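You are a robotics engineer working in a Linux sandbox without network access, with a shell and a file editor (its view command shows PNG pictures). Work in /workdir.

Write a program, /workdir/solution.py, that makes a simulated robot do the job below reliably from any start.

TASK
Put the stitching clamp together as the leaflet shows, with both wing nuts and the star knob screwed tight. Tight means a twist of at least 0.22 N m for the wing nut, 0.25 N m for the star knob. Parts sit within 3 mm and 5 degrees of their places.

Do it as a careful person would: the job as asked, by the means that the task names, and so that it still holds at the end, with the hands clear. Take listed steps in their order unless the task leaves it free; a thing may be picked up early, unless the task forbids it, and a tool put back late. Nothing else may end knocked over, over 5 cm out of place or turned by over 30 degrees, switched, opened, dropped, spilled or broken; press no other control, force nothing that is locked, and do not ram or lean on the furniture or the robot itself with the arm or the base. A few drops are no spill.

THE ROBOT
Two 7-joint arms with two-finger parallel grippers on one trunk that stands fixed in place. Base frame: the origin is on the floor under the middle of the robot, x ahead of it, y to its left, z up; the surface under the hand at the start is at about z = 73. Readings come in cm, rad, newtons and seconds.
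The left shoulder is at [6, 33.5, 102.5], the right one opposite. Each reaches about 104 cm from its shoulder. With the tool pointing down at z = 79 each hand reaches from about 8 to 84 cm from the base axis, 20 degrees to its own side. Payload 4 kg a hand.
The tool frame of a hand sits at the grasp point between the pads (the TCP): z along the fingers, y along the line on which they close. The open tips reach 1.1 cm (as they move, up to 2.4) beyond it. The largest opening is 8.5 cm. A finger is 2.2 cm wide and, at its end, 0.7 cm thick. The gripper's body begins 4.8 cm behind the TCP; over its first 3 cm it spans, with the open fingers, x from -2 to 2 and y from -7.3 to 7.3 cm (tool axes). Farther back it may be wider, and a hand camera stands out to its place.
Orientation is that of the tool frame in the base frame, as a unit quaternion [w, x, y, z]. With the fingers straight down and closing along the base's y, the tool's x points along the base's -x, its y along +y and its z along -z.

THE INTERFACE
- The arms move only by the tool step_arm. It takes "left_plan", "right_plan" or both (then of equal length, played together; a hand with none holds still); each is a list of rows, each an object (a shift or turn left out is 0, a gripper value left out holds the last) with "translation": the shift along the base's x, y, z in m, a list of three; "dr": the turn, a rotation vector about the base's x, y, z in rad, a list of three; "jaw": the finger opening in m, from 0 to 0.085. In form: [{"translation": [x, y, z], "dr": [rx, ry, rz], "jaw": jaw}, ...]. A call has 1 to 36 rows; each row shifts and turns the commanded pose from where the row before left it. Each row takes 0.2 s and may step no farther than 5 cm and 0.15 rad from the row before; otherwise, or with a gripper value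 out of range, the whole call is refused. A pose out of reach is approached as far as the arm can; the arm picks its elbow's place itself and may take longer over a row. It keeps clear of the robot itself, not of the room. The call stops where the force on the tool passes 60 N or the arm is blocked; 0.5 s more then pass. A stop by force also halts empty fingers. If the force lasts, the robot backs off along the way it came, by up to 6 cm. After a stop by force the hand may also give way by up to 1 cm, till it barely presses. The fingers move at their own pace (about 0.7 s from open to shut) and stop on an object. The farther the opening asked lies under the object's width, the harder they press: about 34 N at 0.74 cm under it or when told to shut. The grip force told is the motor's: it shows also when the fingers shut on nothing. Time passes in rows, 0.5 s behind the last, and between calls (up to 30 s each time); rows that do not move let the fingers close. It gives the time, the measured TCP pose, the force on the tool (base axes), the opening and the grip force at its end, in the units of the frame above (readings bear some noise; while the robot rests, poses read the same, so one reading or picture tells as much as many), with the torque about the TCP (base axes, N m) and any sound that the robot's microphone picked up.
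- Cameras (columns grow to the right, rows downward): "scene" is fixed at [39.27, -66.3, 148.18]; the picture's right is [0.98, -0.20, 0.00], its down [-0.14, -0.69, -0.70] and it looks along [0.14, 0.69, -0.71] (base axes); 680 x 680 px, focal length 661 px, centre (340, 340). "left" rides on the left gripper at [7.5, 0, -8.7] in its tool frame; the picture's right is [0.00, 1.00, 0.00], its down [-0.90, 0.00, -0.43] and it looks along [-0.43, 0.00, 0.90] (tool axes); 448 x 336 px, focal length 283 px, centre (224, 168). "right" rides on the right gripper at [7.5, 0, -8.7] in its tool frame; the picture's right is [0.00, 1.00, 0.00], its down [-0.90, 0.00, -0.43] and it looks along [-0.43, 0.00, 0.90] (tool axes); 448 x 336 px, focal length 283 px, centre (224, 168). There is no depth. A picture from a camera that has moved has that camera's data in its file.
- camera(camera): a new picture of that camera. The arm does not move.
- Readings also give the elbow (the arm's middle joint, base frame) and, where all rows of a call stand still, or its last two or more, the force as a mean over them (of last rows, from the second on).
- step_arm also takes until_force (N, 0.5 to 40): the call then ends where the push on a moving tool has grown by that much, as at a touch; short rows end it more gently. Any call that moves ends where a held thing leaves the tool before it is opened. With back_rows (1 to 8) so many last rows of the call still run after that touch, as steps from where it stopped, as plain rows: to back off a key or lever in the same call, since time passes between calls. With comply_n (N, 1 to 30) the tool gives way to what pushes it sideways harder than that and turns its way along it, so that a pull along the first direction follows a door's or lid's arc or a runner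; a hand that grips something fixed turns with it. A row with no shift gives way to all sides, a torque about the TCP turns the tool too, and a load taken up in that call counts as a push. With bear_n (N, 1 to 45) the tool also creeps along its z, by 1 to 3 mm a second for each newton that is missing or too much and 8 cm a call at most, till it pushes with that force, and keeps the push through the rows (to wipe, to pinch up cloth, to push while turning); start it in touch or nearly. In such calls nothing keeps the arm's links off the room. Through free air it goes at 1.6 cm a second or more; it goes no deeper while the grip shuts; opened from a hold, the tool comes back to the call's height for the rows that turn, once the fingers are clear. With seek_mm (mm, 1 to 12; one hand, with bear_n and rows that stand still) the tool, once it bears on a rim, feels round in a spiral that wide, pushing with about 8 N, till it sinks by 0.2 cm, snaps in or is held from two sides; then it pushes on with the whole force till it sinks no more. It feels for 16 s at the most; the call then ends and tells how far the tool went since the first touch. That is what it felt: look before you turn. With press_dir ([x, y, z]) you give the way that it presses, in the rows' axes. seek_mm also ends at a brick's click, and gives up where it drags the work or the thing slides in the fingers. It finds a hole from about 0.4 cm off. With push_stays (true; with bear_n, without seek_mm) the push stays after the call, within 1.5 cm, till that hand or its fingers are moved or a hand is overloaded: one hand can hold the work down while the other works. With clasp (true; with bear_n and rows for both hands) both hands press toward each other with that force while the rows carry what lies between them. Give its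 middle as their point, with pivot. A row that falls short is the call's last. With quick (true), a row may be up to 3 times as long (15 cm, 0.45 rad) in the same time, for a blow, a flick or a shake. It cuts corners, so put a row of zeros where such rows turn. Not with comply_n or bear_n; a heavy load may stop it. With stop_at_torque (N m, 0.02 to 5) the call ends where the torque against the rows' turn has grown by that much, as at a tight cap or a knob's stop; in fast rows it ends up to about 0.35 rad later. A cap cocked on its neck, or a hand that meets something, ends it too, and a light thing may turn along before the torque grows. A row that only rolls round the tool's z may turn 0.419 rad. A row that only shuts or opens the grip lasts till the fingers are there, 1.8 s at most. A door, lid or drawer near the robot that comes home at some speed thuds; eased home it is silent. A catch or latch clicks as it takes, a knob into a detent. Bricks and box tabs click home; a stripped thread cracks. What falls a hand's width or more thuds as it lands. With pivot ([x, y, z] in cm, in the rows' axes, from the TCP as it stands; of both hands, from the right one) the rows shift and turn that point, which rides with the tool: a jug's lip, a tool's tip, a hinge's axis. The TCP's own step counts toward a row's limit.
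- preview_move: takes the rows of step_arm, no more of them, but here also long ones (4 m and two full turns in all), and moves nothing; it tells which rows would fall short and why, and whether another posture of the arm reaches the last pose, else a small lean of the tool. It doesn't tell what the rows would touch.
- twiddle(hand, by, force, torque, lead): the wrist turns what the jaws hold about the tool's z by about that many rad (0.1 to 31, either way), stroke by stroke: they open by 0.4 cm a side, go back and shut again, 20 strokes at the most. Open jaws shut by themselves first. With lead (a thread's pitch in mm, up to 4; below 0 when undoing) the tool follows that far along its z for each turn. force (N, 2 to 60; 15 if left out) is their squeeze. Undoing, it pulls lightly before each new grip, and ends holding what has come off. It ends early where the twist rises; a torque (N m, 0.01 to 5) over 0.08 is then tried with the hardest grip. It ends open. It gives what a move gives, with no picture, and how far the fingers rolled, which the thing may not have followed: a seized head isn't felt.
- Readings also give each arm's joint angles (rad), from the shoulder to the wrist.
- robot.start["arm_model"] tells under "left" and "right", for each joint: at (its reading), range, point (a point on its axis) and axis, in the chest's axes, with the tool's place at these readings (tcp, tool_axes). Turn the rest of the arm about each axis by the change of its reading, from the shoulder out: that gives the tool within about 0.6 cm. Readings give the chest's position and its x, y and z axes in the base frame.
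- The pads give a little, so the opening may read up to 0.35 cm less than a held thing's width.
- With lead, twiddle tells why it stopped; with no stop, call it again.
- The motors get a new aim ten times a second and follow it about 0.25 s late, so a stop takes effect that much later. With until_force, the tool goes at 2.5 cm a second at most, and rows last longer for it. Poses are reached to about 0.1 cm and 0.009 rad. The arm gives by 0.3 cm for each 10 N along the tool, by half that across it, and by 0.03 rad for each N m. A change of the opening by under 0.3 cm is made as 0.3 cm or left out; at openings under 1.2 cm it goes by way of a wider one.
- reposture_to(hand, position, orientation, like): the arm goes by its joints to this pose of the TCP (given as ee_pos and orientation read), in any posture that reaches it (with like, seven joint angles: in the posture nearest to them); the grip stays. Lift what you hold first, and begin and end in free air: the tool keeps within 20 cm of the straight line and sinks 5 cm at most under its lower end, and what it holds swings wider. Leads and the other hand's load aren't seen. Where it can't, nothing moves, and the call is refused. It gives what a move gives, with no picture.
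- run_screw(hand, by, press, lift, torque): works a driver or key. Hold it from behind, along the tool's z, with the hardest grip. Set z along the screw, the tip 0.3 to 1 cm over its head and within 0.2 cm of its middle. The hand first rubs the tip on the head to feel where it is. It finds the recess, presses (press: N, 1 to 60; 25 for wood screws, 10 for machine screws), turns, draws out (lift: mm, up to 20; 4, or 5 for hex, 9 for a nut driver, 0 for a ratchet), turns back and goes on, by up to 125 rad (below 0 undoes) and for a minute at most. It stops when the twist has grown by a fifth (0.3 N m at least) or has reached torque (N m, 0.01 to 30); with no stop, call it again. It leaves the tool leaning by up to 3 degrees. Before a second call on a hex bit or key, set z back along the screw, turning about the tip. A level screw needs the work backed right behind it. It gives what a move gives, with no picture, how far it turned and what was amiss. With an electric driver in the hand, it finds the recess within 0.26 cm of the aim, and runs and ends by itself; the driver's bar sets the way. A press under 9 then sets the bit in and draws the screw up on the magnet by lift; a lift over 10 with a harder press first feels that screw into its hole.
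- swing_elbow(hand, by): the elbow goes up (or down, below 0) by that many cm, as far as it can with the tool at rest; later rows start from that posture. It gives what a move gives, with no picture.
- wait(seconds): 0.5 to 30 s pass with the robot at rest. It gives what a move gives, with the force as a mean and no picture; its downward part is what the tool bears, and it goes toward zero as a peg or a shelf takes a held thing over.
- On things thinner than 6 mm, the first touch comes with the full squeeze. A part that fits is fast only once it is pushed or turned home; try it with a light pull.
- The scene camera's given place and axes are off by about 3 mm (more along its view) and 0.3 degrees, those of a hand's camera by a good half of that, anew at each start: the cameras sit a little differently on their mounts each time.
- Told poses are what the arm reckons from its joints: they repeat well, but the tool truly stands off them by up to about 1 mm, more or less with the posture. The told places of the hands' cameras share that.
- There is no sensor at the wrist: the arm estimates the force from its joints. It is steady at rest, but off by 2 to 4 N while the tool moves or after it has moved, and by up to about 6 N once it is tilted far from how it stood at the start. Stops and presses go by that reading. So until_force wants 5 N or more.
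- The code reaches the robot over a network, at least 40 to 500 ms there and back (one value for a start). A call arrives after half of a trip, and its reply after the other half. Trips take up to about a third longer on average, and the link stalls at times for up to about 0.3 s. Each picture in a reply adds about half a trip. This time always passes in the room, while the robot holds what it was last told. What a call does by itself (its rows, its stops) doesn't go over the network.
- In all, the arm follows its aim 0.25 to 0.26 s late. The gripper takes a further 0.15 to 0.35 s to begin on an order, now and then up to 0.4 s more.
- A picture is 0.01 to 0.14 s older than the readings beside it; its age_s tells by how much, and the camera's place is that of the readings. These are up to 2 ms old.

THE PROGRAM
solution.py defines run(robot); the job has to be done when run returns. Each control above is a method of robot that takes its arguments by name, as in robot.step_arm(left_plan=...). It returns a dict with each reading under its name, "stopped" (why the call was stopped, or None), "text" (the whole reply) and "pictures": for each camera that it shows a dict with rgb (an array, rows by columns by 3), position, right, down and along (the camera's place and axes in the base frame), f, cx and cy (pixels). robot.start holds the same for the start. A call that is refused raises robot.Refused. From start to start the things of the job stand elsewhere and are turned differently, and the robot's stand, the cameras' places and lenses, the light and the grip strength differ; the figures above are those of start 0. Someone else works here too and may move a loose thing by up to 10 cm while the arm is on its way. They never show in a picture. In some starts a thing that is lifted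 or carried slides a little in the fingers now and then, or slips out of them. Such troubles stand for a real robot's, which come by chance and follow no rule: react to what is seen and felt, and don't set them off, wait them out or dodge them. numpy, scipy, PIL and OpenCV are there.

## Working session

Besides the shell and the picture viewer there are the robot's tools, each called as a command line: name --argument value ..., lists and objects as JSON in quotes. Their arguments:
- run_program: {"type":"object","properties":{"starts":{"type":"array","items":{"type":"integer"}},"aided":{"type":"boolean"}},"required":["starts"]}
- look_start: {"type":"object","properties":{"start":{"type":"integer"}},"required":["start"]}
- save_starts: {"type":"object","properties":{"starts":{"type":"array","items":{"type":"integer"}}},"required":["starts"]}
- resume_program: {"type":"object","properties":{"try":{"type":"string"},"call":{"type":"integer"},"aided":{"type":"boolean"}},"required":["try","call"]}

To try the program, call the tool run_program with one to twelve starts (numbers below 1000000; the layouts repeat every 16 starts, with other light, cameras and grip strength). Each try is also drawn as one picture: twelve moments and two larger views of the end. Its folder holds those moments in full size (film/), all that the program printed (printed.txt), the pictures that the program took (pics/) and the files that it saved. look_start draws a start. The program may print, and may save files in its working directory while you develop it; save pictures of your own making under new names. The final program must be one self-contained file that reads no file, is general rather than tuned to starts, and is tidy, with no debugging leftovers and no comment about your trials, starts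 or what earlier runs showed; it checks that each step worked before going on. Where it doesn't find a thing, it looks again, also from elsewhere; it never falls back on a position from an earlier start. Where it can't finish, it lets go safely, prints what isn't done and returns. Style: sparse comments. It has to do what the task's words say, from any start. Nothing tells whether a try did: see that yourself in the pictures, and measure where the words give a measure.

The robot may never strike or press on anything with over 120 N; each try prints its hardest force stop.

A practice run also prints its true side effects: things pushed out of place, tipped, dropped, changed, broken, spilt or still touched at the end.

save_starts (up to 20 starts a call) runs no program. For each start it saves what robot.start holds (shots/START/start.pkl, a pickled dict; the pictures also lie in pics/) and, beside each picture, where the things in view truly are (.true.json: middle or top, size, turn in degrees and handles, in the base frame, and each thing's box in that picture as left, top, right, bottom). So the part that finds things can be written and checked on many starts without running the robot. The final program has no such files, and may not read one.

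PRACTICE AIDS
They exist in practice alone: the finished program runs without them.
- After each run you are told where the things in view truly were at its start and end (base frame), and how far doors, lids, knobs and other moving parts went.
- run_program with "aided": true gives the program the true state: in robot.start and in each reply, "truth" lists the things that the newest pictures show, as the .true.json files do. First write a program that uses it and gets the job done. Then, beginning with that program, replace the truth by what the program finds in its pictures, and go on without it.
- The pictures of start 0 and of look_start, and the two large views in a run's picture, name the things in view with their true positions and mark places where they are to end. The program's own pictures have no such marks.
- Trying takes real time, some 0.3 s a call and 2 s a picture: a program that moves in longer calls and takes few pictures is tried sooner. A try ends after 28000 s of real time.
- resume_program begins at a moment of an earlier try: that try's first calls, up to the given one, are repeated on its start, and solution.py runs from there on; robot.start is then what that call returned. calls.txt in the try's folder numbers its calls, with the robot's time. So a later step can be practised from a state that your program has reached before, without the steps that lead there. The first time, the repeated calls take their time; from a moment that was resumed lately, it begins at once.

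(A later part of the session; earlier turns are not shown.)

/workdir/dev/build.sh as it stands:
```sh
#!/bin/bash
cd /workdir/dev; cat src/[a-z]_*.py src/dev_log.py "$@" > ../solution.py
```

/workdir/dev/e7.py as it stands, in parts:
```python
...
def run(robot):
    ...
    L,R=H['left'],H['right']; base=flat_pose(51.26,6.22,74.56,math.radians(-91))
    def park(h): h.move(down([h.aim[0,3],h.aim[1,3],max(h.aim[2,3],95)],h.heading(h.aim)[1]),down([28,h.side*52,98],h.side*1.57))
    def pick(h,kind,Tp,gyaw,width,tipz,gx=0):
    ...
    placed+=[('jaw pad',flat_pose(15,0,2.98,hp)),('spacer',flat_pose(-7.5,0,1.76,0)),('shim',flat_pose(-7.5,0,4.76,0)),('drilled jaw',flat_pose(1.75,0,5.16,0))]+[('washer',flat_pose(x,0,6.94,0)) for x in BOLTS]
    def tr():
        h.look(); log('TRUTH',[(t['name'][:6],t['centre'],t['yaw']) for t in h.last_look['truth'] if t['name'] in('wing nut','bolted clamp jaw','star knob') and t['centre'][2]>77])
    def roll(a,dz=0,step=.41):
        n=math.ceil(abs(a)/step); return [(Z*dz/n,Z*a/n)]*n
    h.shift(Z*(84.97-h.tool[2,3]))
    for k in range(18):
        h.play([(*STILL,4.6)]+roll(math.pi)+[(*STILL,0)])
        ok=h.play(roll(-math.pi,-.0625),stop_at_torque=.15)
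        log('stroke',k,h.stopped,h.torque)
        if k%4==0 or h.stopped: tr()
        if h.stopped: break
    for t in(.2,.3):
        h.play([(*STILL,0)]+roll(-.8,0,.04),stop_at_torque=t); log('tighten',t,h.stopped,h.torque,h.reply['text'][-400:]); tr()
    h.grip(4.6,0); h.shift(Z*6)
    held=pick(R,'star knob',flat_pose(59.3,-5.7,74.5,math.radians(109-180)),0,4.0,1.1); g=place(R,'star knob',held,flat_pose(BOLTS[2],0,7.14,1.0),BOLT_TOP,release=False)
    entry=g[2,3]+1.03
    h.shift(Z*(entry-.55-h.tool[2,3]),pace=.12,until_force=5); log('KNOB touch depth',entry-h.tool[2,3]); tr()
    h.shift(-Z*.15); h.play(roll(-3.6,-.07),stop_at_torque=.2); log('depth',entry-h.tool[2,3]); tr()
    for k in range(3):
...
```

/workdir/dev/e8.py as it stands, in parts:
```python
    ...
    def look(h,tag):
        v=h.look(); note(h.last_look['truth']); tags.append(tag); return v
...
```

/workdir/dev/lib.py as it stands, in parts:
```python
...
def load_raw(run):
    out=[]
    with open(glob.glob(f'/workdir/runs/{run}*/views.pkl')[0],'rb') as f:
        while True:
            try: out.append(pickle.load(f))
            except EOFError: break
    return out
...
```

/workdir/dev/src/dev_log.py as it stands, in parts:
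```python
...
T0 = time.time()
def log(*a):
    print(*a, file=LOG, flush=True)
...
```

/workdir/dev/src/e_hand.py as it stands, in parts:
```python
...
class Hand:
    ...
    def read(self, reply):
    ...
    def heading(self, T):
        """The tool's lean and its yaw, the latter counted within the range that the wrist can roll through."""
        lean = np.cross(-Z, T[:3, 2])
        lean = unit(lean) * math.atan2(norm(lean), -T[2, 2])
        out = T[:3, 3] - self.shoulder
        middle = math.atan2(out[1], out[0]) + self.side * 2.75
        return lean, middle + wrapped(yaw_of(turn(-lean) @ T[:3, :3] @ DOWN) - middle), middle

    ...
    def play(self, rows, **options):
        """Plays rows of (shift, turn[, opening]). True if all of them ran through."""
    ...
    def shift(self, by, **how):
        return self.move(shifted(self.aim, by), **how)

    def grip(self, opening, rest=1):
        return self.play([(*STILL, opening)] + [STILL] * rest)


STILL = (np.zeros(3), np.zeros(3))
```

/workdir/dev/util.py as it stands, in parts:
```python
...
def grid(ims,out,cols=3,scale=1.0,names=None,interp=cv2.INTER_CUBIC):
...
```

run_program --starts '[28,29,30,31]' --aided true

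```text
start 28: the program ran to its end; ended at 56 s after 41 calls; force stops 0; side effects: none; picture: runs/010_start28/film.png
truly, at the start (base frame, cm): bolted clamp jaw middle [64.3, -10.3, 78.6], turned 94.0 degrees; spacer block middle [66.3, 26.2, 76.0], turned 139.0 degrees; leather shim middle [52.0, 22.1, 75.5], turned -90.0 degrees; jaw pad middle [43.0, 22.1, 75.5], turned -90.0 degrees; clamp spring middle [39.8, -15.4, 76.2], turned 144.0 degrees; drilled clamp jaw middle [45.5, -4.4, 77.0], turned -90.0 degrees; clamp washer middle [43.0, -26.4, 75.4], turned -90.0 degrees; clamp washer middle [43.0, -31.9, 75.4], turned -90.0 degrees; clamp washer middle [43.0, -37.4, 75.4], turned -90.0 degrees; wing nut middle [54.5, -24.7, 75.5], turned 17.0 degrees; wing nut middle [56.8, -41.2, 74.0], turned 163.0 degrees; star knob middle [36.0, -27.7, 74.5], turned -103.0 degrees; stitching clamp work board middle [52.5, -5.4, 74.9], turned -90.0 degrees
truly, at the end (base frame, cm): bolted clamp jaw middle [64.3, -10.3, 78.6], turned 94.0 degrees; spacer block middle [66.3, 26.2, 76.0], turned 139.0 degrees; leather shim middle [52.0, 22.1, 75.5], turned -90.0 degrees; jaw pad middle [43.0, 22.1, 75.5], turned -90.0 degrees; clamp spring middle [39.8, -15.4, 76.2], turned 144.0 degrees; drilled clamp jaw middle [45.5, -4.4, 77.0], turned -90.0 degrees; clamp washer middle [43.0, -26.4, 75.4], turned -90.0 degrees; clamp washer middle [43.0, -31.9, 75.4], turned -90.0 degrees; clamp washer middle [43.0, -37.4, 75.4], turned -90.0 degrees; wing nut middle [54.5, -24.7, 75.5], turned 17.0 degrees; wing nut middle [56.8, -41.2, 74.0], turned 163.0 degrees; star knob middle [36.0, -27.7, 74.5], turned -103.0 degrees

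start 29: the program ran to its end; ended at 45 s after 41 calls; force stops 0; side effects: none; picture: runs/010_start29/film.png
truly, at the start (base frame, cm): bolted clamp jaw middle [50.8, 10.3, 78.6], turned -93.0 degrees; spacer block middle [61.9, 42.7, 76.0], turned -100.0 degrees; leather shim middle [47.5, 37.2, 75.5], turned -93.0 degrees; jaw pad middle [38.5, 37.6, 75.5], turned -93.0 degrees; clamp spring middle [44.1, -7.5, 76.2], turned 161.0 degrees; drilled clamp jaw middle [39.8, 11.0, 77.0], turned -93.0 degrees; clamp washer middle [36.3, -10.9, 75.4], turned -93.0 degrees; clamp washer middle [36.1, -16.4, 75.4], turned -93.0 degrees; clamp washer middle [35.8, -21.9, 75.4], turned -93.0 degrees; wing nut middle [59.8, -13.1, 75.5], turned 9.0 degrees; wing nut middle [31.9, -4.6, 75.5], turned 83.0 degrees; star knob middle [61.4, -25.6, 74.8], turned 125.0 degrees; stitching clamp work board middle [46.8, 9.7, 74.9], turned -93.0 degrees
truly, at the end (base frame, cm): bolted clamp jaw middle [50.8, 10.3, 78.6], turned -93.0 degrees; spacer block middle [61.9, 42.7, 76.0], turned -100.0 degrees; leather shim middle [47.5, 37.2, 75.5], turned -93.0 degrees; jaw pad middle [38.5, 37.6, 75.5], turned -93.0 degrees; clamp spring middle [44.1, -7.5, 76.2], turned 161.0 degrees; drilled clamp jaw middle [39.8, 11.0, 77.0], turned -93.0 degrees; clamp washer middle [36.3, -10.9, 75.4], turned -93.0 degrees; clamp washer middle [36.1, -16.4, 75.4], turned -93.0 degrees; clamp washer middle [35.8, -21.9, 75.4], turned -93.0 degrees; wing nut middle [59.8, -13.1, 75.5], turned 9.0 degrees; wing nut middle [31.9, -4.6, 75.5], turned 83.0 degrees; star knob middle [61.4, -25.6, 74.8], turned 125.0 degrees; stitching clamp work board middle [46.8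, 9.7, 74.9], turned -93.0 degrees

start 30: the program ran to its end; ended at 62 s after 41 calls; force stops 0; side effects: none; picture: runs/010_start30/film.png
truly, at the start (base frame, cm): bolted clamp jaw middle [51.0, 2.7, 78.6], turned -89.0 degrees; spacer block middle [60.2, 33.1, 76.0], turned -135.0 degrees; leather shim middle [46.2, 29.4, 75.5], turned -89.0 degrees; jaw pad middle [37.2, 29.3, 75.5], turned -89.0 degrees; clamp spring middle [51.5, -29.2, 76.2], turned -30.0 degrees; drilled clamp jaw middle [40.0, 2.8, 77.0], turned -89.0 degrees; clamp washer middle [37.8, -19.2, 75.4], turned -89.0 degrees; clamp washer middle [37.8, -24.7, 75.4], turned -89.0 degrees; clamp washer middle [37.9, -30.2, 75.4], turned -89.0 degrees; wing nut middle [58.7, -2.2, 75.5], turned 110.0 degrees; wing nut middle [49.4, -19.8, 75.5], turned -115.0 degrees; star knob middle [61.9, -32.5, 75.7], turned -168.0 degrees; stitching clamp work board middle [47.0, 1.9, 74.9], turned -89.0 degrees; stitching clamp leaflet middle [77.0, -2.8, 86.3], turned -85.0 degrees
truly, at the end (base frame, cm): bolted clamp jaw middle [51.0, 2.7, 78.6], turned -89.0 degrees; spacer block middle [60.2, 33.1, 76.0], turned -135.0 degrees; leather shim middle [46.2, 29.4, 75.5], turned -89.0 degrees; jaw pad middle [37.2, 29.3, 75.5], turned -89.0 degrees; clamp spring middle [51.5, -29.2, 76.2], turned -30.0 degrees; drilled clamp jaw middle [40.0, 2.8, 77.0], turned -89.0 degrees; clamp washer middle [37.8, -19.2, 75.4], turned -89.0 degrees; clamp washer middle [37.8, -24.7, 75.4], turned -89.0 degrees; clamp washer middle [37.9, -30.2, 75.4], turned -89.0 degrees; wing nut middle [58.7, -2.2, 75.5], turned 110.0 degrees; wing nut middle [49.4, -19.8, 75.5], turned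 -115.0 degrees; star knob middle [61.9, -32.5, 75.7], turned -168.0 degrees

start 31: the program ran to its end; ended at 65 s after 41 calls; force stops 0; side effects: none; picture: runs/010_start31/film.png
truly, at the start (base frame, cm): bolted clamp jaw middle [64.7, 0.2, 78.6], turned 90.0 degrees; spacer block middle [54.6, 8.2, 76.0], turned 90.0 degrees; leather shim middle [50.5, 26.7, 75.5], turned -88.0 degrees; jaw pad middle [41.5, 26.4, 75.5], turned -88.0 degrees; clamp spring middle [60.4, -26.4, 76.2], turned -20.0 degrees; drilled clamp jaw middle [44.7, 0.0, 77.0], turned -88.0 degrees; clamp washer middle [42.8, -22.0, 75.4], turned -88.0 degrees; clamp washer middle [43.0, -27.5, 75.4], turned -88.0 degrees; clamp washer middle [43.1, -33.0, 75.4], turned -88.0 degrees; wing nut middle [56.9, -10.1, 75.5], turned 164.0 degrees; wing nut middle [48.4, -32.8, 75.5], turned 145.0 degrees; star knob middle [60.6, -32.8, 75.7], turned -47.0 degrees; stitching clamp work board middle [51.8, -0.8, 74.9], turned -88.0 degrees; stitching clamp leaflet middle [80.0, -9.0, 86.3], turned -88.0 degrees
truly, at the end (base frame, cm): bolted clamp jaw middle [64.7, 0.2, 78.6], turned 90.0 degrees; spacer block middle [54.6, 8.2, 76.0], turned 90.0 degrees; leather shim middle [50.5, 26.7, 75.5], turned -88.0 degrees; jaw pad middle [41.5, 26.4, 75.5], turned -88.0 degrees; clamp spring middle [60.4, -26.4, 76.2], turned -20.0 degrees; drilled clamp jaw middle [44.7, 0.0, 77.0], turned -88.0 degrees; clamp washer middle [42.8, -22.0, 75.4], turned -88.0 degrees; clamp washer middle [43.0, -27.5, 75.4], turned -88.0 degrees; clamp washer middle [43.1, -33.0, 75.4], turned -88.0 degrees; wing nut middle [56.9, -10.1, 75.5], turned 164.0 degrees; wing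 nut middle [48.4, -32.8, 75.5], turned 145.0 degrees; star knob middle [60.6, -32.8, 75.7], turned -47.0 degrees
```

```bash
cd /workdir; ls runs/008_start4 runs/008_start4/film | head -40; cat runs/008_start4/printed.txt | head; grep -n -E "stroke|tighten|TRUTH" runs/008_start4/log.txt | cut -c1-170 | head -24; sed -n 1,32p runs/008_start4/log.txt | cut -c1-200
```

```text
runs/008_start4:
calls.txt
film
film.png
log.txt
pics
printed.txt
solution.py
views.pkl

runs/008_start4/film:
00_0s.png
01_21s.png
02_45s.png
03_62s.png
04_86s.png
05_110s.png
06_138s.png
07_173s.png
08_215s.png
09_259s.png
10_328s.png
11_520s.png
4:stroke 0 None [ 0.06  0.13 -0.03]
6:TRUTH [('bolted', [51.2, 6.2, 78.6], -91.0), ('wing n', [51.2, 10.5, 83.3], -58.0)]
9:stroke 1 None [ 0.14  0.2  -0.06]
12:stroke 2 None [ 0.3  -0.19 -0.12]
15:stroke 3 None [ 0.58 -0.03  0.  ]
18:stroke 4 None [ 0.01 -0.08 -0.11]
20:TRUTH [('bolted', [51.2, 6.1, 78.6], -91.0), ('wing n', [51.4, 10.4, 83.1], -58.0)]
23:stroke 5 None [-0.04  0.07 -0.07]
26:stroke 6 None [-0.02  0.17 -0.11]
29:stroke 7 stopped in row 2 (right hand): the torque grew by the amount asked; the commanded pose is now the measured one [ 0.25  0.15 -0.02]
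31:TRUTH [('bolted', [51.2, 6.1, 78.6], -91.0), ('wing n', [51.3, 10.4, 82.9], -88.0)]
33:tighten 0.2 None [ 0.21  0.   -0.06] 4, 0.0]
44:TRUTH [('bolted', [51.2, 6.1, 78.6], -91.0), ('wing n', [51.3, 10.4, 82.9], -134.0)]
46:tighten 0.3 None [-0.04 -0.05 -0.1 ] .006, 0.001]
57:TRUTH [('bolted', [51.2, 6.2, 78.6], -91.0), ('wing n', [51.3, 10.4, 82.9], -179.0)]
86:TRUTH [('bolted', [51.1, 6.2, 78.6], -92.0), ('wing n', [51.2, 10.4, 82.9], -179.0), ('star k', [51.0, 1.4, 83.6], 145.0)]
91:TRUTH [('bolted', [51.1, 6.2, 78.6], -92.0), ('wing n', [51.3, 10.4, 82.9], -179.0), ('star k', [51.0, 1.4, 83.6], -61.0)]
92:TWIDDLE 401.7 [51.1   1.5  85.95] None {'stopped': None, 'clock': 401.7, 'fingers rolled': 14.312, 'strokes': 6} ft_elbow: [7.7, 33.89, 144.51]
105:strokes: 6
107:TRUTH [('bolted', [51.2, 6.3, 78.6], -92.0), ('wing n', [51.4, 10.5, 82.9], -179.0), ('star k', [51.1, 1.5, 83.3], -161.0)]
108:TWIDDLE 463.1 [51.07  1.5  85.71] None {'stopped': None, 'clock': 463.1, 'fingers rolled': 12.392, 'strokes': 5} w: [7.7, 33.89, 144.51]
121:strokes: 5
123:TRUTH [('bolted', [51.2, 6.3, 78.6], -92.0), ('wing n', [51.4, 10.5, 82.9], -179.0), ('star k', [51.1, 1.5, 83.0], -151.0)]
124:TWIDDLE 517.8 [51.05  1.55 85.71] the twist at the wrist rose to the torque asked for {'stopped': 'the twist at the wrist rose to the torque asked for', 'clock': 517.
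    237.1 r n1 [51.36 10.41 84.95] e[ 0.    0.   -0.02] q7 -1.37 w1.51 19.2 F[1.9 0.7 3. ] Tz-0.14   
    242.7 r n10 [51.3  10.53 84.85] e[-0.06  0.12 -0.12] q7 0.85 w1.51 19.3 F[0.3 1.1 0.6] Tz-0.01   
    245.5 r n8 [51.26 10.42 84.78] e[-0.1   0.01 -0.13] q7 -1.30 w1.51 20.2 F[ 1.5 -1.4  1. ] Tz-0.03 {'stop_at_torque': 0.15}  
stroke 0 None [ 0.06  0.13 -0.03]
    view 0
TRUTH [('bolted', [51.2, 6.2, 78.6], -91.0), ('wing n', [51.2, 10.5, 83.3], -58.0)]
    250.4 r n10 [51.28 10.42 84.78] e[-0.08  0.01 -0.13] q7 0.84 w1.51 19.7 F[1.4 0.2 2.3] Tz-0.09   
    254.0 r n8 [51.2  10.53 84.73] e[-0.16  0.12 -0.11] q7 -1.31 w1.51 19.9 F[-0.3  2.1 -0.2] Tz-0.06 {'stop_at_torque': 0.15}  
stroke 1 None [ 0.14  0.2  -0.06]
    258.8 r n10 [51.31 10.43 84.75] e[-0.05  0.02 -0.09] q7 0.84 w1.51 20.3 F[-0.4  0.9  1.6] Tz0.05   
    262.4 r n8 [51.3  10.54 84.67] e[-0.06  0.13 -0.11] q7 -1.30 w1.51 19.9 F[-0.2  2.8  0. ] Tz-0.12 {'stop_at_torque': 0.15}  
stroke 2 None [ 0.3  -0.19 -0.12]
    267.0 r n10 [51.34 10.41 84.59] e[-0.02  0.   -0.19] q7 0.84 w1.51 19.8 F[ 3.3  1.8 -0.4] Tz-0.09   
    269.8 r n8 [51.3  10.5  84.55] e[-0.06  0.09 -0.17] q7 -1.30 w1.51 19.9 F[-0.9 -1.1 -0.6] Tz0.0 {'stop_at_torque': 0.15}  
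stroke 3 None [ 0.58 -0.03  0.  ]
    275.3 r n10 [51.36 10.33 84.51] e[ 0.   -0.08 -0.21] q7 0.84 w1.51 19.8 F[1.  2.1 0.7] Tz-0.08   
    278.1 r n8 [51.32 10.44 84.43] e[-0.04  0.03 -0.23] q7 -1.31 w1.51 19.7 F[-2.2  1.6  1.2] Tz-0.11 {'stop_at_torque': 0.15}  
stroke 4 None [ 0.01 -0.08 -0.11]
    view 1
TRUTH [('bolted', [51.2, 6.1, 78.6], -91.0), ('wing n', [51.4, 10.4, 83.1], -58.0)]
    283.1 r n10 [51.36 10.32 84.48] e[ 0.   -0.09 -0.18] q7 0.84 w1.51 19.6 F[2.7 0.1 2.8] Tz-0.02   
    285.9 r n8 [51.33 10.43 84.42] e[-0.03  0.02 -0.17] q7 -1.30 w1.51 20.1 F[0.5 0.2 2.3] Tz-0.07 {'stop_at_torque': 0.15}  
stroke 5 None [-0.04  0.07 -0.07]
    291.2 r n10 [51.33 10.41 84.38] e[-0.03  0.   -0.22] q7 0.84 w1.51 20.4 F[1.2 2.4 0.2] Tz0.06   
    294.0 r n8 [51.27 10.4  84.3 ] e[-0.09 -0.01 -0.23] q7 -1.29 w1.51 19.7 F[-0.5 -0.1  1.6] Tz-0.11 {'stop_at_torque': 0.15}  
stroke 6 None [-0.02  0.17 -0.11]
    299.4 r n10 [51.28 10.38 84.33] e[-0.08 -0.03 -0.2 ] q7 0.84 w1.51 19.4 F[-1.4  2.3  2.3] Tz-0.16   
    300.8 r n8 [51.29 10.37 84.31] e[-0.07 -0.04 -0.16] q7 0.46 w1.51 19.8 F[0.2 0.6 1.5] Tz-0.02 {'stop_at_torque': 0.15} stopped in row 2 (right hand): the torque grew by the amount asked; the com 
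stroke 7 stopped in row 2 (right hand): the torque grew by the amount asked; the commanded pose is now the measured one [ 0.25  0.15 -0.02]
    view 2
TRUTH [('bolted', [51.2, 6.1, 78.6], -91.0), ('wing n', [51.3, 10.4, 82.9], -88.0)]
    306.3 r n21 [51.27 10.37 84.29] e[-0.02  0.   -0.02] q7 -0.26 w1.51 20.2 F[ 0.2 -3.9  1.2] Tz-0.06 {'stop_at_torque': 0.2}  
```

```bash
cd /workdir/dev; python - <<'EOF'
s=open('e7.py').read()
head=s[:s.index("    def park(h)")]
open('e9.py','w').write(head+'''
    h=R
    def tr():
        h.look(); log('TRUTH',[(t['name'][:6],t['centre'],t['yaw']) for t in h.last_look['truth'] if t['name'] in('wing nut','bolted clamp jaw','star knob') and t['centre'][2]>77])
    def roll(a,dz=0,step=.41):
        n=math.ceil(abs(a)/step); return [(Z*dz/n,Z*a/n)]*n
    def tail(): log('   TEXT',h.reply['text'][:h.reply['text'].find('clock')][:400], h.reply['text'][h.reply['text'].find('chest axes')+60:][:300])
    for k in range(6):
        h.play([(*STILL,4.6)]+roll(math.pi)+[(*STILL,0)])
        ok=h.play(roll(-math.pi,0,.3),stop_at_torque=.3,bear_n=10); tail(); h.aim=h.tool
        log('stroke',k,h.stopped,h.torque,h.heading(h.tool)[1]); tr()
        if h.stopped: break
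    for k in range(10):
        h.play(roll(-.06)+[STILL]*2,bear_n=10); log('step',k,h.torque,h.heading(h.tool)[1],h.heading(h.aim)[1],h.opening); tail(); tr()
        if abs(h.torque[2])>.75: break
    h.grip(4.6,2); log(h.torque); h.shift(Z*6); tr()
    log('real',time.time()-T0)
''')
EOF
./build.sh e9.py
```

```text
(no output)
```

resume_program --try "runs/008_start4" --call 227 --aided true

```text
start 4: the program ran to its end; ended at 366 s after 32 calls; force stops 0; side effects: none; picture: runs/011_start4/film.png
truly, at the start (base frame, cm): bolted clamp jaw middle [51.4, 6.3, 78.6], turned -91.0 degrees; spacer block middle [59.9, 34.2, 76.0], turned -76.0 degrees; leather shim middle [47.3, 33.1, 75.5], turned -91.0 degrees; jaw pad middle [38.3, 33.3, 75.5], turned -91.0 degrees; clamp spring middle [33.4, -22.8, 76.2], turned -3.0 degrees; drilled clamp jaw middle [40.4, 6.8, 77.0], turned -91.0 degrees; clamp washer middle [37.5, -15.2, 75.4], turned -91.0 degrees; clamp washer middle [37.4, -20.7, 75.4], turned -91.0 degrees; wing nut middle [43.1, -25.5, 75.5], turned -18.0 degrees; wing nut middle [32.3, -8.3, 75.5], turned -146.0 degrees; star knob middle [59.3, -5.7, 75.7], turned 109.0 degrees; stitching clamp leaflet middle [77.9, -1.8, 86.3], turned -91.0 degrees; stitching clamp work board middle [47.3, 5.6, 74.9], turned -91.0 degrees
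truly, at the end (base frame, cm): bolted clamp jaw middle [51.2, 6.3, 78.6], turned -92.0 degrees; spacer block middle [51.5, 13.8, 77.8], turned -92.0 degrees; leather shim middle [51.5, 13.8, 79.5], turned -92.0 degrees; jaw pad middle [50.9, -8.7, 77.7], turned -1.0 degrees; drilled clamp jaw middle [51.1, 4.6, 79.8], turned -91.0 degrees; clamp washer middle [51.5, 17.1, 81.6], turned -92.0 degrees; clamp washer middle [51.3, 10.6, 81.6], turned -8.0 degrees; clamp washer middle [51.0, 1.6, 81.6], turned -92.0 degrees; wing nut middle [51.3, 10.6, 82.7], turned 41.0 degrees; wing nut middle [32.3, -8.3, 75.5], turned -146.0 degrees; star knob middle [59.3, -5.7, 75.7], turned 109.0 degrees; stitching clamp work board middle [47.4, 5.6, 74.9], turned -91.0 degrees; stitching clamp leaflet middle [77.9, -1.8, 86.3], turned -91.0 degrees
```

```bash
cd /workdir; cut -c1-330 runs/011_start4/log.txt | grep -v "view "; cat runs/011_start4/printed.txt
```

```text
    317.2 r n10 [51.27 10.47 84.33] e[0.03 0.06 0.06] q7 1.90 w1.51 19.7 F[-0.7 -1.  -0.6] Tz-0.04   
    322.4 r n11 [51.3  10.44 84.13] e[ 0.06  0.03 -0.14] q7 -0.95 w1.51 19.6 F[ 0.7 -2.3  9.5] Tz-0.07 {'stop_at_torque': 0.3, 'bear_n': 10}  
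   TEXT  2, -0.0001, 1.0]]
stroke 0 None [-0.01  0.35 -0.07] -3.1515925702577103
TRUTH [('bolted', [51.2, 6.2, 78.6], -91.0), ('wing n', [51.3, 10.4, 82.8], 2.0)]
    328.5 r n10 [51.33 10.49 84.13] e[0.03 0.05 0.  ] q7 1.85 w1.51 19.9 F[ 1.9  0.3 12.7] Tz-0.17   
    338.0 r n11 [51.27 10.5  84.14] e[-0.03  0.06  0.01] q7 -1.05 w1.51 20.1 F[-0.7 -1.  10.1] Tz-0.27 {'stop_at_torque': 0.3, 'bear_n': 10}  
   TEXT  2, -0.0001, 1.0]]
stroke 1 None [-0.11  0.07 -0.27] -3.1455926482564722
TRUTH [('bolted', [51.2, 6.3, 78.6], -92.0), ('wing n', [51.3, 10.5, 82.8], -178.0)]
    344.5 r n10 [51.3  10.54 84.16] e[0.03 0.04 0.02] q7 1.87 w1.51 20.1 F[0.3 0.7 7.6] Tz-0.21   
    350.7 r n11 [51.34 10.56 84.16] e[0.07 0.06 0.02] q7 0.15 w1.51 20.0 F[1.5 0.7 1.7] Tz-0.08 {'stop_at_torque': 0.3, 'bear_n': 10} stopped in row 8 (right hand): the torque grew by the amount asked; the com 
   TEXT  0]]
stopped in row 8 (right hand): the torque grew by the amount asked; the commanded pose is now the measured one
stroke 2 stopped in row 8 (right hand): the torque grew by the amount asked; the commanded pose is now the measured one [-0.06  0.12 -0.08] -1.8645903526711411
TRUTH [('bolted', [51.2, 6.3, 78.6], -92.0), ('wing n', [51.3, 10.6, 82.7], 75.0)]
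    351.9 r n3 [51.34 10.56 84.16] e[0. 0. 0.] q7 0.09 w1.51 19.8 F[ 0.6 -2.6 10. ] Tz-0.03 {'bear_n': 10}  
step 0 [-0.02  0.37 -0.03] -1.9289858759881808 -1.9245903526711412 1.51
   TEXT  2, -0.0001, 1.0]]
TRUTH [('bolted', [51.2, 6.3, 78.6], -92.0), ('wing n', [51.3, 10.6, 82.7], 71.0)]
    353.1 r n3 [51.34 10.56 84.15] e[ 0.    0.   -0.01] q7 0.04 w1.51 19.8 F[-1.  -2.8  9.8] Tz-0.12 {'bear_n': 10}  
step 1 [ 0.06  0.03 -0.12] -1.9838948408374935 -1.9845903526711413 1.51
   TEXT  2, -0.0001, 1.0]]
TRUTH [('bolted', [51.2, 6.3, 78.6], -92.0), ('wing n', [51.3, 10.6, 82.7], 68.0)]
    354.5 r n3 [51.34 10.56 84.15] e[ 0.    0.   -0.01] q7 -0.02 w1.51 19.7 F[-0.6 -2.6  9.7] Tz-0.1 {'bear_n': 10}  
step 2 [ 0.26  0.14 -0.1 ] -2.0477178170701524 -2.0445903526711406 1.51
   TEXT  2, -0.0001, 1.0]]
TRUTH [('bolted', [51.2, 6.3, 78.6], -92.0), ('wing n', [51.3, 10.6, 82.7], 64.0)]
    355.7 r n3 [51.34 10.56 84.15] e[ 0.    0.   -0.01] q7 -0.07 w1.51 19.4 F[-0.4 -2.7  9.8] Tz-0.15 {'bear_n': 10}  
step 3 [ 0.17 -0.06 -0.15] -2.108755407850472 -2.104590352671141 1.51
   TEXT  2, -0.0001, 1.0]]
TRUTH [('bolted', [51.2, 6.3, 78.6], -92.0), ('wing n', [51.3, 10.6, 82.7], 61.0)]
    356.9 r n3 [51.34 10.58 84.15] e[ 0.    0.02 -0.01] q7 -0.12 w1.51 19.7 F[-1.7 -3.5  9.8] Tz0.01 {'bear_n': 10}  
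step 4 [0.5  0.12 0.01] -2.165090364659413 -2.1645903526711407 1.51
   TEXT  2, -0.0001, 1.0]]
TRUTH [('bolted', [51.2, 6.3, 78.6], -92.0), ('wing n', [51.3, 10.6, 82.7], 58.0)]
    358.1 r n3 [51.34 10.58 84.15] e[ 0.    0.02 -0.01] q7 -0.18 w1.51 19.7 F[-1.  -2.2  9.5] Tz0.06 {'bear_n': 10}  
step 5 [0.25 0.09 0.06] -2.227720052850826 -2.2245903526711412 1.51
   TEXT  2, -0.0001, 1.0]]
TRUTH [('bolted', [51.2, 6.3, 78.6], -92.0), ('wing n', [51.3, 10.6, 82.7], 54.0)]
    359.4 r n3 [51.34 10.58 84.15] e[ 0.    0.02 -0.01] q7 -0.23 w1.51 20.3 F[-0.8 -2.2 10.6] Tz-0.05 {'bear_n': 10}  
step 6 [ 0.12  0.16 -0.05] -2.28403659869776 -2.284590352671141 1.51
   TEXT  2, -0.0001, 1.0]]
TRUTH [('bolted', [51.2, 6.3, 78.6], -92.0), ('wing n', [51.3, 10.6, 82.7], 51.0)]
    360.6 r n3 [51.34 10.58 84.15] e[ 0.    0.02 -0.01] q7 -0.29 w1.51 20.3 F[-0.9 -2.3  9.7] Tz-0.13 {'bear_n': 10}  
step 7 [-0.07 -0.09 -0.13] -2.344935697466907 -2.3445903526711405 1.51
   TEXT  2, -0.0001, 1.0]]
TRUTH [('bolted', [51.2, 6.3, 78.6], -92.0), ('wing n', [51.3, 10.6, 82.7], 47.0)]
    361.8 r n3 [51.34 10.59 84.15] e[ 0.    0.03 -0.01] q7 -0.34 w1.51 19.7 F[-0.5 -1.9 10.6] Tz-0.27 {'bear_n': 10}  
step 8 [ 0.08  0.08 -0.27] -2.403226044900929 -2.404590352671141 1.51
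   TEXT  2, -0.0001, 1.0]]
TRUTH [('bolted', [51.2, 6.3, 78.6], -92.0), ('wing n', [51.3, 10.6, 82.7], 44.0)]
    363.0 r n3 [51.34 10.59 84.15] e[ 0.    0.03 -0.01] q7 -0.40 w1.51 19.2 F[-0.3 -1.9  9.3] Tz-0.13 {'bear_n': 10}  
step 9 [ 0.06  0.12 -0.13] -2.4664486157133614 -2.4645903526711406 1.51
   TEXT  1, -0.0001, 1.0]]
TRUTH [('bolted', [51.2, 6.3, 78.6], -92.0), ('wing n', [51.3, 10.6, 82.7], 41.0)]
    365.2 r n3 [51.34 10.59 84.15] e[ 0.    0.03 -0.01] q7 -0.40 w4.57 0.0 F[ 0.3 -0.4  2.1] Tz-0.16   
[ 0.17 -0.05 -0.16]
    366.4 r n2 [51.35 10.55 89.64] e[ 0.01 -0.01 -0.52] q7 -0.36 w4.57 0.1 F[0.5 0.  0.4] Tz-0.15   
TRUTH [('bolted', [51.2, 6.3, 78.6], -92.0), ('wing n', [51.3, 10.6, 82.7], 41.0)]
real 742.0316460132599
```

```bash
cd /workdir/dev; python - <<'EOF'
s=open('e7.py').read()
head=s[:s.index("    def park(h)")]
open('e9.py','w').write(head+'''
    h=R
    def tr():
        h.look(); log('TRUTH',[(t['name'][:6],t['centre'],t['yaw']) for t in h.last_look['truth'] if t['name'] in('wing nut','bolted clamp jaw','star knob') and t['centre'][2]>77])
    def roll(a,dz=0,step=.41):
        n=math.ceil(abs(a)/step); return [(Z*dz/n,Z*a/n)]*n
    def tail(): log('   TEXT',h.reply['text'][h.reply['text'].find('chest axes')+70:][:300])
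    for k in range(2):
        h.play([(*STILL,4.6)]+roll(math.pi)+[(*STILL,0)])
        ok=h.play(roll(-math.pi,-.06),stop_at_torque=.55)
        log('stroke',k,h.stopped,h.torque,h.heading(h.tool)[1])
    done=False
    for j in range(3):
        h.play([(*STILL,4.6)]+roll(math.pi)+[(*STILL,0)])
        for k in range(20):
            h.play(roll(-math.pi/20)+[STILL],bear_n=15); log('step',j,k,h.torque,round(math.degrees(h.heading(h.tool)[1]),1),round(h.heading(h.tool)[1]-h.heading(h.aim)[1],4),h.opening,h.stopped); tail()
            if k%4==0 or h.torque[2]>.15: tr()
            if abs(h.torque[2])>1.3 or h.opening>2.2 or h.stopped: done=True; break
        if done: break
    h.grip(4.6,2); log(h.torque); h.shift(Z*6); tr()
    log('real',time.time()-T0)
''')
EOF
./build.sh e9.py
```

```text
(no output)
```

resume_program --try "runs/008_start4" --call 227 --aided true

```text
start 4: the program ran to its end; ended at 390 s after 71 calls; force stops 0; side effects: none; picture: runs/012_start4/film.png
truly, at the start (base frame, cm): bolted clamp jaw middle [51.4, 6.3, 78.6], turned -91.0 degrees; spacer block middle [59.9, 34.2, 76.0], turned -76.0 degrees; leather shim middle [47.3, 33.1, 75.5], turned -91.0 degrees; jaw pad middle [38.3, 33.3, 75.5], turned -91.0 degrees; clamp spring middle [33.4, -22.8, 76.2], turned -3.0 degrees; drilled clamp jaw middle [40.4, 6.8, 77.0], turned -91.0 degrees; clamp washer middle [37.5, -15.2, 75.4], turned -91.0 degrees; clamp washer middle [37.4, -20.7, 75.4], turned -91.0 degrees; wing nut middle [43.1, -25.5, 75.5], turned -18.0 degrees; wing nut middle [32.3, -8.3, 75.5], turned -146.0 degrees; star knob middle [59.3, -5.7, 75.7], turned 109.0 degrees; stitching clamp leaflet middle [77.9, -1.8, 86.3], turned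 -91.0 degrees; stitching clamp work board middle [47.3, 5.6, 74.9], turned -91.0 degrees
truly, at the end (base frame, cm): bolted clamp jaw middle [49.9, 6.8, 78.6], turned -112.0 degrees; spacer block middle [52.7, 13.6, 77.8], turned -112.0 degrees; leather shim middle [52.7, 13.6, 79.5], turned -112.0 degrees; jaw pad middle [44.2, -7.1, 77.7], turned -22.0 degrees; drilled clamp jaw middle [49.2, 5.1, 79.8], turned -112.0 degrees; clamp washer middle [53.9, 16.7, 81.6], turned -111.0 degrees; clamp washer middle [51.5, 10.7, 81.6], turned 52.0 degrees; clamp washer middle [48.1, 2.4, 81.6], turned -112.0 degrees; wing nut middle [51.5, 10.7, 82.7], turned -164.0 degrees; wing nut middle [32.3, -8.3, 75.5], turned -146.0 degrees; star knob middle [59.3, -5.7, 75.7], turned 109.0 degrees; stitching clamp work board middle [47.4, 5.7, 74.9], turned -91.0 degrees; stitching clamp leaflet middle [77.9, -1.8, 86.3], turned -91.0 degrees
```

```bash
cd /workdir; cut -c1-200 runs/012_start4/log.txt | grep -E "^step|^stroke|TRUTH|real|TEXT.*[a-z]"
```

```text
stroke 0 None [-0.03 -0.11 -0.33] -3.1535925095929027
stroke 1 None [-0.02  0.04 -0.11] -3.15559242492985
step 0 0 [ 0.35  0.25 -0.25] -9.5 0.003 1.51 None
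TRUTH [('bolted', [51.1, 6.2, 78.6], -92.0), ('wing n', [51.2, 10.5, 82.8], 172.0)]
step 0 1 [0.27 0.12 0.01] -18.4 0.0047 1.51 None
step 0 2 [-0.08  0.11 -0.15] -27.7 0.0006 1.51 None
step 0 3 [ 0.09 -0.06 -0.04] -36.4 0.0057 1.51 None
step 0 4 [ 0.06  0.07 -0.08] -45.8 -0.0019 1.51 None
TRUTH [('bolted', [51.1, 6.2, 78.6], -92.0), ('wing n', [51.2, 10.5, 82.7], 136.0)]
step 0 5 [ 0.21 -0.01  0.07] -54.7 0.0003 1.51 None
step 0 6 [ 0.19 -0.16 -0.04] -63.5 0.0033 1.51 None
step 0 7 [ 0.01  0.03 -0.09] -72.7 0.0 1.51 None
step 0 8 [ 0.2   0.19 -0.06] -81.8 -0.0022 1.51 None
TRUTH [('bolted', [51.1, 6.3, 78.6], -92.0), ('wing n', [51.2, 10.5, 82.7], 100.0)]
step 0 9 [ 0.11 -0.17 -0.34] -90.5 0.0035 1.51 None
step 0 10 [0.15 0.08 0.06] -99.2 0.0077 1.51 None
step 0 11 [ 0.13  0.13 -0.14] -108.7 -0.0004 1.51 None
step 0 12 [-0.02  0.01 -0.03] -117.5 0.0036 1.51 None
TRUTH [('bolted', [51.1, 6.3, 78.6], -92.0), ('wing n', [51.3, 10.5, 82.7], 64.0)]
step 0 13 [0.01 0.1  0.03] -126.7 0.0004 1.51 None
step 0 14 [ 0.08  0.24 -0.08] -135.8 -0.0027 1.51 None
step 0 15 [ 0.38  0.03 -0.13] -144.7 -0.0006 1.51 None
step 0 16 [ 0.12  0.11 -0.1 ] -153.5 0.0031 1.51 None
TRUTH [('bolted', [51.1, 6.3, 78.6], -92.0), ('wing n', [51.3, 10.5, 82.7], 28.0)]
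step 0 17 [0.07 0.17 0.13] -162.9 -0.0031 1.51 None
step 0 18 [-0.08  0.28 -0.04] -171.7 -0.0009 1.51 None
step 0 19 [ 0.12  0.23 -0.14] -180.6 0.002 1.51 None
step 1 0 [ 0.07  0.12 -0.16] -9.3 0.0069 1.51 None
TRUTH [('bolted', [51.2, 6.3, 78.6], -92.0), ('wing n', [51.3, 10.6, 82.7], -7.0)]
step 1 1 [ 0.13  0.03 -0.04] -18.2 0.0087 1.51 None
step 1 2 [ 0.26  0.18 -0.09] -27.5 0.0025 1.51 None
step 1 3 [ 0.19 -0.02 -0.06] -36.1 0.0101 1.51 None
step 1 4 [-0.02 -0.08 -0.09] -45.2 0.0089 1.55 None
TRUTH [('bolted', [51.2, 6.3, 78.6], -92.0), ('wing n', [51.3, 10.6, 82.7], -42.0)]
step 1 5 [ 0.06 -0.08  0.14] -54.3 0.0075 1.55 None
step 1 6 [ 0.28  0.38 -0.11] -63.2 0.0088 1.55 None
step 1 7 [ 0.01  0.17 -0.1 ] -72.2 0.0088 1.58 None
step 1 8 [-0.01  0.04 -0.11] -81.4 0.005 1.58 None
TRUTH [('bolted', [51.2, 6.3, 78.6], -92.0), ('wing n', [51.3, 10.6, 82.7], -57.0)]
step 1 9 [0.18 0.23 0.02] -90.2 0.0092 1.58 None
step 1 10 [-0.01  0.07  0.15] -99.2 0.0077 1.58 None
step 1 11 [0.37 0.06 0.16] -108.0 0.0124 1.58 None
TRUTH [('bolted', [51.2, 6.4, 78.6], -92.0), ('wing n', [51.3, 10.6, 82.7], -79.0)]
step 1 12 [0.28 0.17 0.09] -117.1 0.0108 1.58 None
TRUTH [('bolted', [51.2, 6.4, 78.6], -92.0), ('wing n', [51.3, 10.6, 82.7], -87.0)]
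step 1 13 [0.33 0.11 0.25] -126.0 0.012 1.58 None
TRUTH [('bolted', [51.2, 6.4, 78.6], -92.0), ('wing n', [51.3, 10.6, 82.7], -96.0)]
step 1 14 [ 0.   -0.07  0.19] -134.8 0.0151 1.58 None
TRUTH [('bolted', [51.2, 6.4, 78.6], -92.0), ('wing n', [51.3, 10.6, 82.7], -104.0)]
step 1 15 [0.13 0.09 0.8 ] -142.7 0.0 1.84 None
TRUTH [('bolted', [51.2, 6.4, 78.6], -92.0), ('wing n', [51.3, 10.6, 82.7], -107.0)]
step 1 16 [-0.06  0.23  0.62] -152.5 -0.0139 1.73 None
TRUTH [('bolted', [51.2, 6.4, 78.6], -92.0), ('wing n', [51.3, 10.6, 82.7], -120.0)]
step 1 17 [ 0.33 -0.14  0.3 ] -161.7 -0.0181 1.73 None
TRUTH [('bolted', [51.2, 6.4, 78.6], -92.0), ('wing n', [51.3, 10.6, 82.7], -130.0)]
step 1 18 [-0.07  0.03  0.46] -170.5 -0.0144 1.73 None
TRUTH [('bolted', [51.2, 6.4, 78.6], -92.0), ('wing n', [51.3, 10.6, 82.7], -138.0)]
step 1 19 [ 0.31 -0.06  0.47] -178.9 -0.0034 2.09 None
TRUTH [('bolted', [51.2, 6.4, 78.6], -92.0), ('wing n', [51.3, 10.6, 82.7], -140.0)]
step 2 0 [0.18 0.12 0.71] -7.7 -0.0004 2.09 None
TRUTH [('bolted', [50.8, 6.4, 78.6], -98.0), ('wing n', [51.4, 10.6, 82.7], -149.0)]
step 2 1 [ 0.29 -0.16  0.8 ] -16.6 0.0019 2.27 None
TRUTH [('bolted', [50.5, 6.7, 78.6], -104.0), ('wing n', [51.5, 10.8, 82.7], -155.0)]
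TRUTH [('bolted', [49.9, 6.8, 78.6], -112.0), ('wing n', [51.5, 10.7, 82.7], -164.0)]
real 525.8176183700562
```

```bash
cd /workdir; cut -c1-130 runs/012_start4/log.txt | grep -E "^    [0-9]" | tail -32; cat > /tmp/s.py <<'EOF'
import sys; sys.path.insert(0,'/workdir/dev')
from lib import *
V=load_raw('012'); print(len(V))
grid([(255*(d['rgb'][130:330,130:320]/255.)**.6).astype('u1') for d in V[5:]],'/workdir/v/a.png',cols=5,scale=1.5,names=list(range(5,30)))
EOF
python /tmp/s.py
```

```text
    347.3 r n2 [51.27 10.5  84.15] e[ 0.03  0.09 -0.  ] q7 -0.27 w1.51 19.3 F[-1.5 -2.9 16.1] Tz-0.08 {'bear_n': 15}  
    348.3 r n2 [51.28 10.51 84.14] e[ 0.04  0.1  -0.01] q7 -0.41 w1.51 20.1 F[-2.  -3.5 12.4] Tz-0.13 {'bear_n': 15}  
    349.3 r n2 [51.27 10.51 84.15] e[ 0.03  0.1  -0.  ] q7 -0.55 w1.51 20.1 F[-2.5 -4.1 15. ] Tz-0.1 {'bear_n': 15}  
    350.3 r n2 [51.28 10.52 84.14] e[ 0.04  0.11 -0.01] q7 -0.69 w1.51 19.9 F[-2.2 -2.7 14.5] Tz0.13 {'bear_n': 15}  
    351.3 r n2 [51.28 10.53 84.14] e[ 0.04  0.12 -0.01] q7 -0.83 w1.51 20.0 F[-1.5 -2.1 15.4] Tz-0.04 {'bear_n': 15}  
    352.3 r n2 [51.29 10.53 84.14] e[ 0.05  0.12 -0.01] q7 -0.97 w1.51 19.8 F[ 0.5 -0.6 14.8] Tz-0.14 {'bear_n': 15}  
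    358.4 r n10 [51.4  10.57 84.14] e[ 0.16  0.16 -0.01] q7 1.87 w1.51 19.5 F[ 0.   0.5 14.3] Tz-0.2   
    359.4 r n2 [51.4  10.55 84.14] e[ 0.16  0.14 -0.01] q7 1.72 w1.51 19.9 F[-0.1 -0.8 16.1] Tz-0.16 {'bear_n': 15}  
    360.5 r n2 [51.4  10.54 84.14] e[ 0.16  0.13 -0.01] q7 1.58 w1.51 19.6 F[-0.6 -0.9 14.2] Tz-0.04 {'bear_n': 15}  
    361.5 r n2 [51.4  10.52 84.14] e[ 0.16  0.11 -0.01] q7 1.43 w1.51 19.7 F[ 1.  -1.1 16.2] Tz-0.09 {'bear_n': 15}  
    362.4 r n2 [51.41 10.49 84.13] e[ 0.17  0.08 -0.02] q7 1.29 w1.51 19.2 F[-1.3 -2.9 12.7] Tz-0.06 {'bear_n': 15}  
    363.4 r n2 [51.4  10.48 84.13] e[ 0.16  0.07 -0.02] q7 1.14 w1.55 19.7 F[-1.8 -3.7 13.9] Tz-0.09 {'bear_n': 15}  
    364.5 r n2 [51.38 10.47 84.13] e[ 0.14  0.06 -0.02] q7 0.99 w1.55 19.6 F[-1.9 -3.3 17.1] Tz0.14 {'bear_n': 15}  
    365.4 r n2 [51.36 10.48 84.13] e[ 0.12  0.07 -0.02] q7 0.84 w1.55 20.1 F[-0.8 -3.1 13.1] Tz-0.11 {'bear_n': 15}  
    366.4 r n2 [51.36 10.42 84.11] e[ 0.12  0.01 -0.04] q7 0.70 w1.58 20.0 F[-1.5 -4.1 15.7] Tz-0.1 {'bear_n': 15}  
    367.4 r n2 [51.34 10.4  84.11] e[ 0.1  -0.01 -0.04] q7 0.55 w1.58 19.9 F[-3.3 -4.2 16.3] Tz-0.11 {'bear_n': 15}  
    368.4 r n2 [51.33 10.46 84.11] e[ 0.09  0.05 -0.04] q7 0.41 w1.58 20.0 F[-1.4 -2.7 13. ] Tz0.02 {'bear_n': 15}  
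    369.4 r n2 [51.32 10.47 84.11] e[ 0.08  0.06 -0.04] q7 0.27 w1.58 20.2 F[-1.  -1.4 14.3] Tz0.15 {'bear_n': 15}  
    370.4 r n2 [51.32 10.5  84.12] e[ 0.08  0.09 -0.03] q7 0.13 w1.58 19.8 F[-1.8 -3.2 16.2] Tz0.16 {'bear_n': 15}  
    371.5 r n2 [51.31 10.51 84.12] e[ 0.07  0.1  -0.03] q7 -0.01 w1.58 20.4 F[-1.1 -4.5 17.4] Tz0.09 {'bear_n': 15}  
    372.5 r n2 [51.31 10.52 84.11] e[ 0.07  0.11 -0.04] q7 -0.15 w1.58 19.7 F[-1.4 -2.6 12.5] Tz0.25 {'bear_n': 15}  
    373.6 r n2 [51.31 10.53 84.12] e[ 0.07  0.12 -0.03] q7 -0.29 w1.58 19.9 F[-2.6 -0.6 14.7] Tz0.19 {'bear_n': 15}  
    374.6 r n2 [51.33 10.59 84.1 ] e[ 0.09  0.18 -0.05] q7 -0.42 w1.84 19.9 F[ 0.4 -1.8 14.3] Tz0.8 {'bear_n': 15}  
    375.7 r n2 [51.39 10.67 84.11] e[0.06 0.08 0.01] q7 -0.57 w1.73 19.5 F[ 1.7  2.3 17.4] Tz0.62 {'bear_n': 15}  
    376.8 r n2 [51.41 10.66 84.11] e[0.08 0.07 0.01] q7 -0.72 w1.73 19.9 F[-0.4 -2.5 14.3] Tz0.3 {'bear_n': 15}  
    377.8 r n2 [51.41 10.65 84.11] e[0.08 0.06 0.01] q7 -0.85 w1.73 19.9 F[ 0.  -0.8 15. ] Tz0.46 {'bear_n': 15}  
    378.9 r n2 [51.45 10.72 84.11] e[0.12 0.13 0.01] q7 -0.99 w2.09 19.8 F[ 2.5  1.1 12.3] Tz0.47 {'bear_n': 15}  
    384.7 r n10 [51.41 10.59 84.1 ] e[0.08 0.   0.  ] q7 1.91 w1.76 19.6 F[ 1.  -0.3 15. ] Tz0.37   
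    385.7 r n2 [51.34 10.54 84.07] e[ 0.01 -0.05 -0.03] q7 1.77 w2.09 19.3 F[-0.3 -2.4 15. ] Tz0.71 {'bear_n': 15}  
    386.7 r n2 [51.31 10.71 84.07] e[-0.02  0.12 -0.03] q7 1.63 w2.27 20.0 F[-0.6 -0.8 14.3] Tz0.8 {'bear_n': 15}  
    389.0 r n3 [51.3 10.7 84.1] e[-0.03  0.11  0.  ] q7 1.63 w4.57 0.1 F[ 0.3 -0.1 -0.4] Tz-0.18   
    390.1 r n2 [51.28 10.46 89.13] e[-0.05 -0.13 -0.97] q7 1.64 w4.57 0.1 F[ 1.6 -0.4  1.2] Tz-0.1   
20
```

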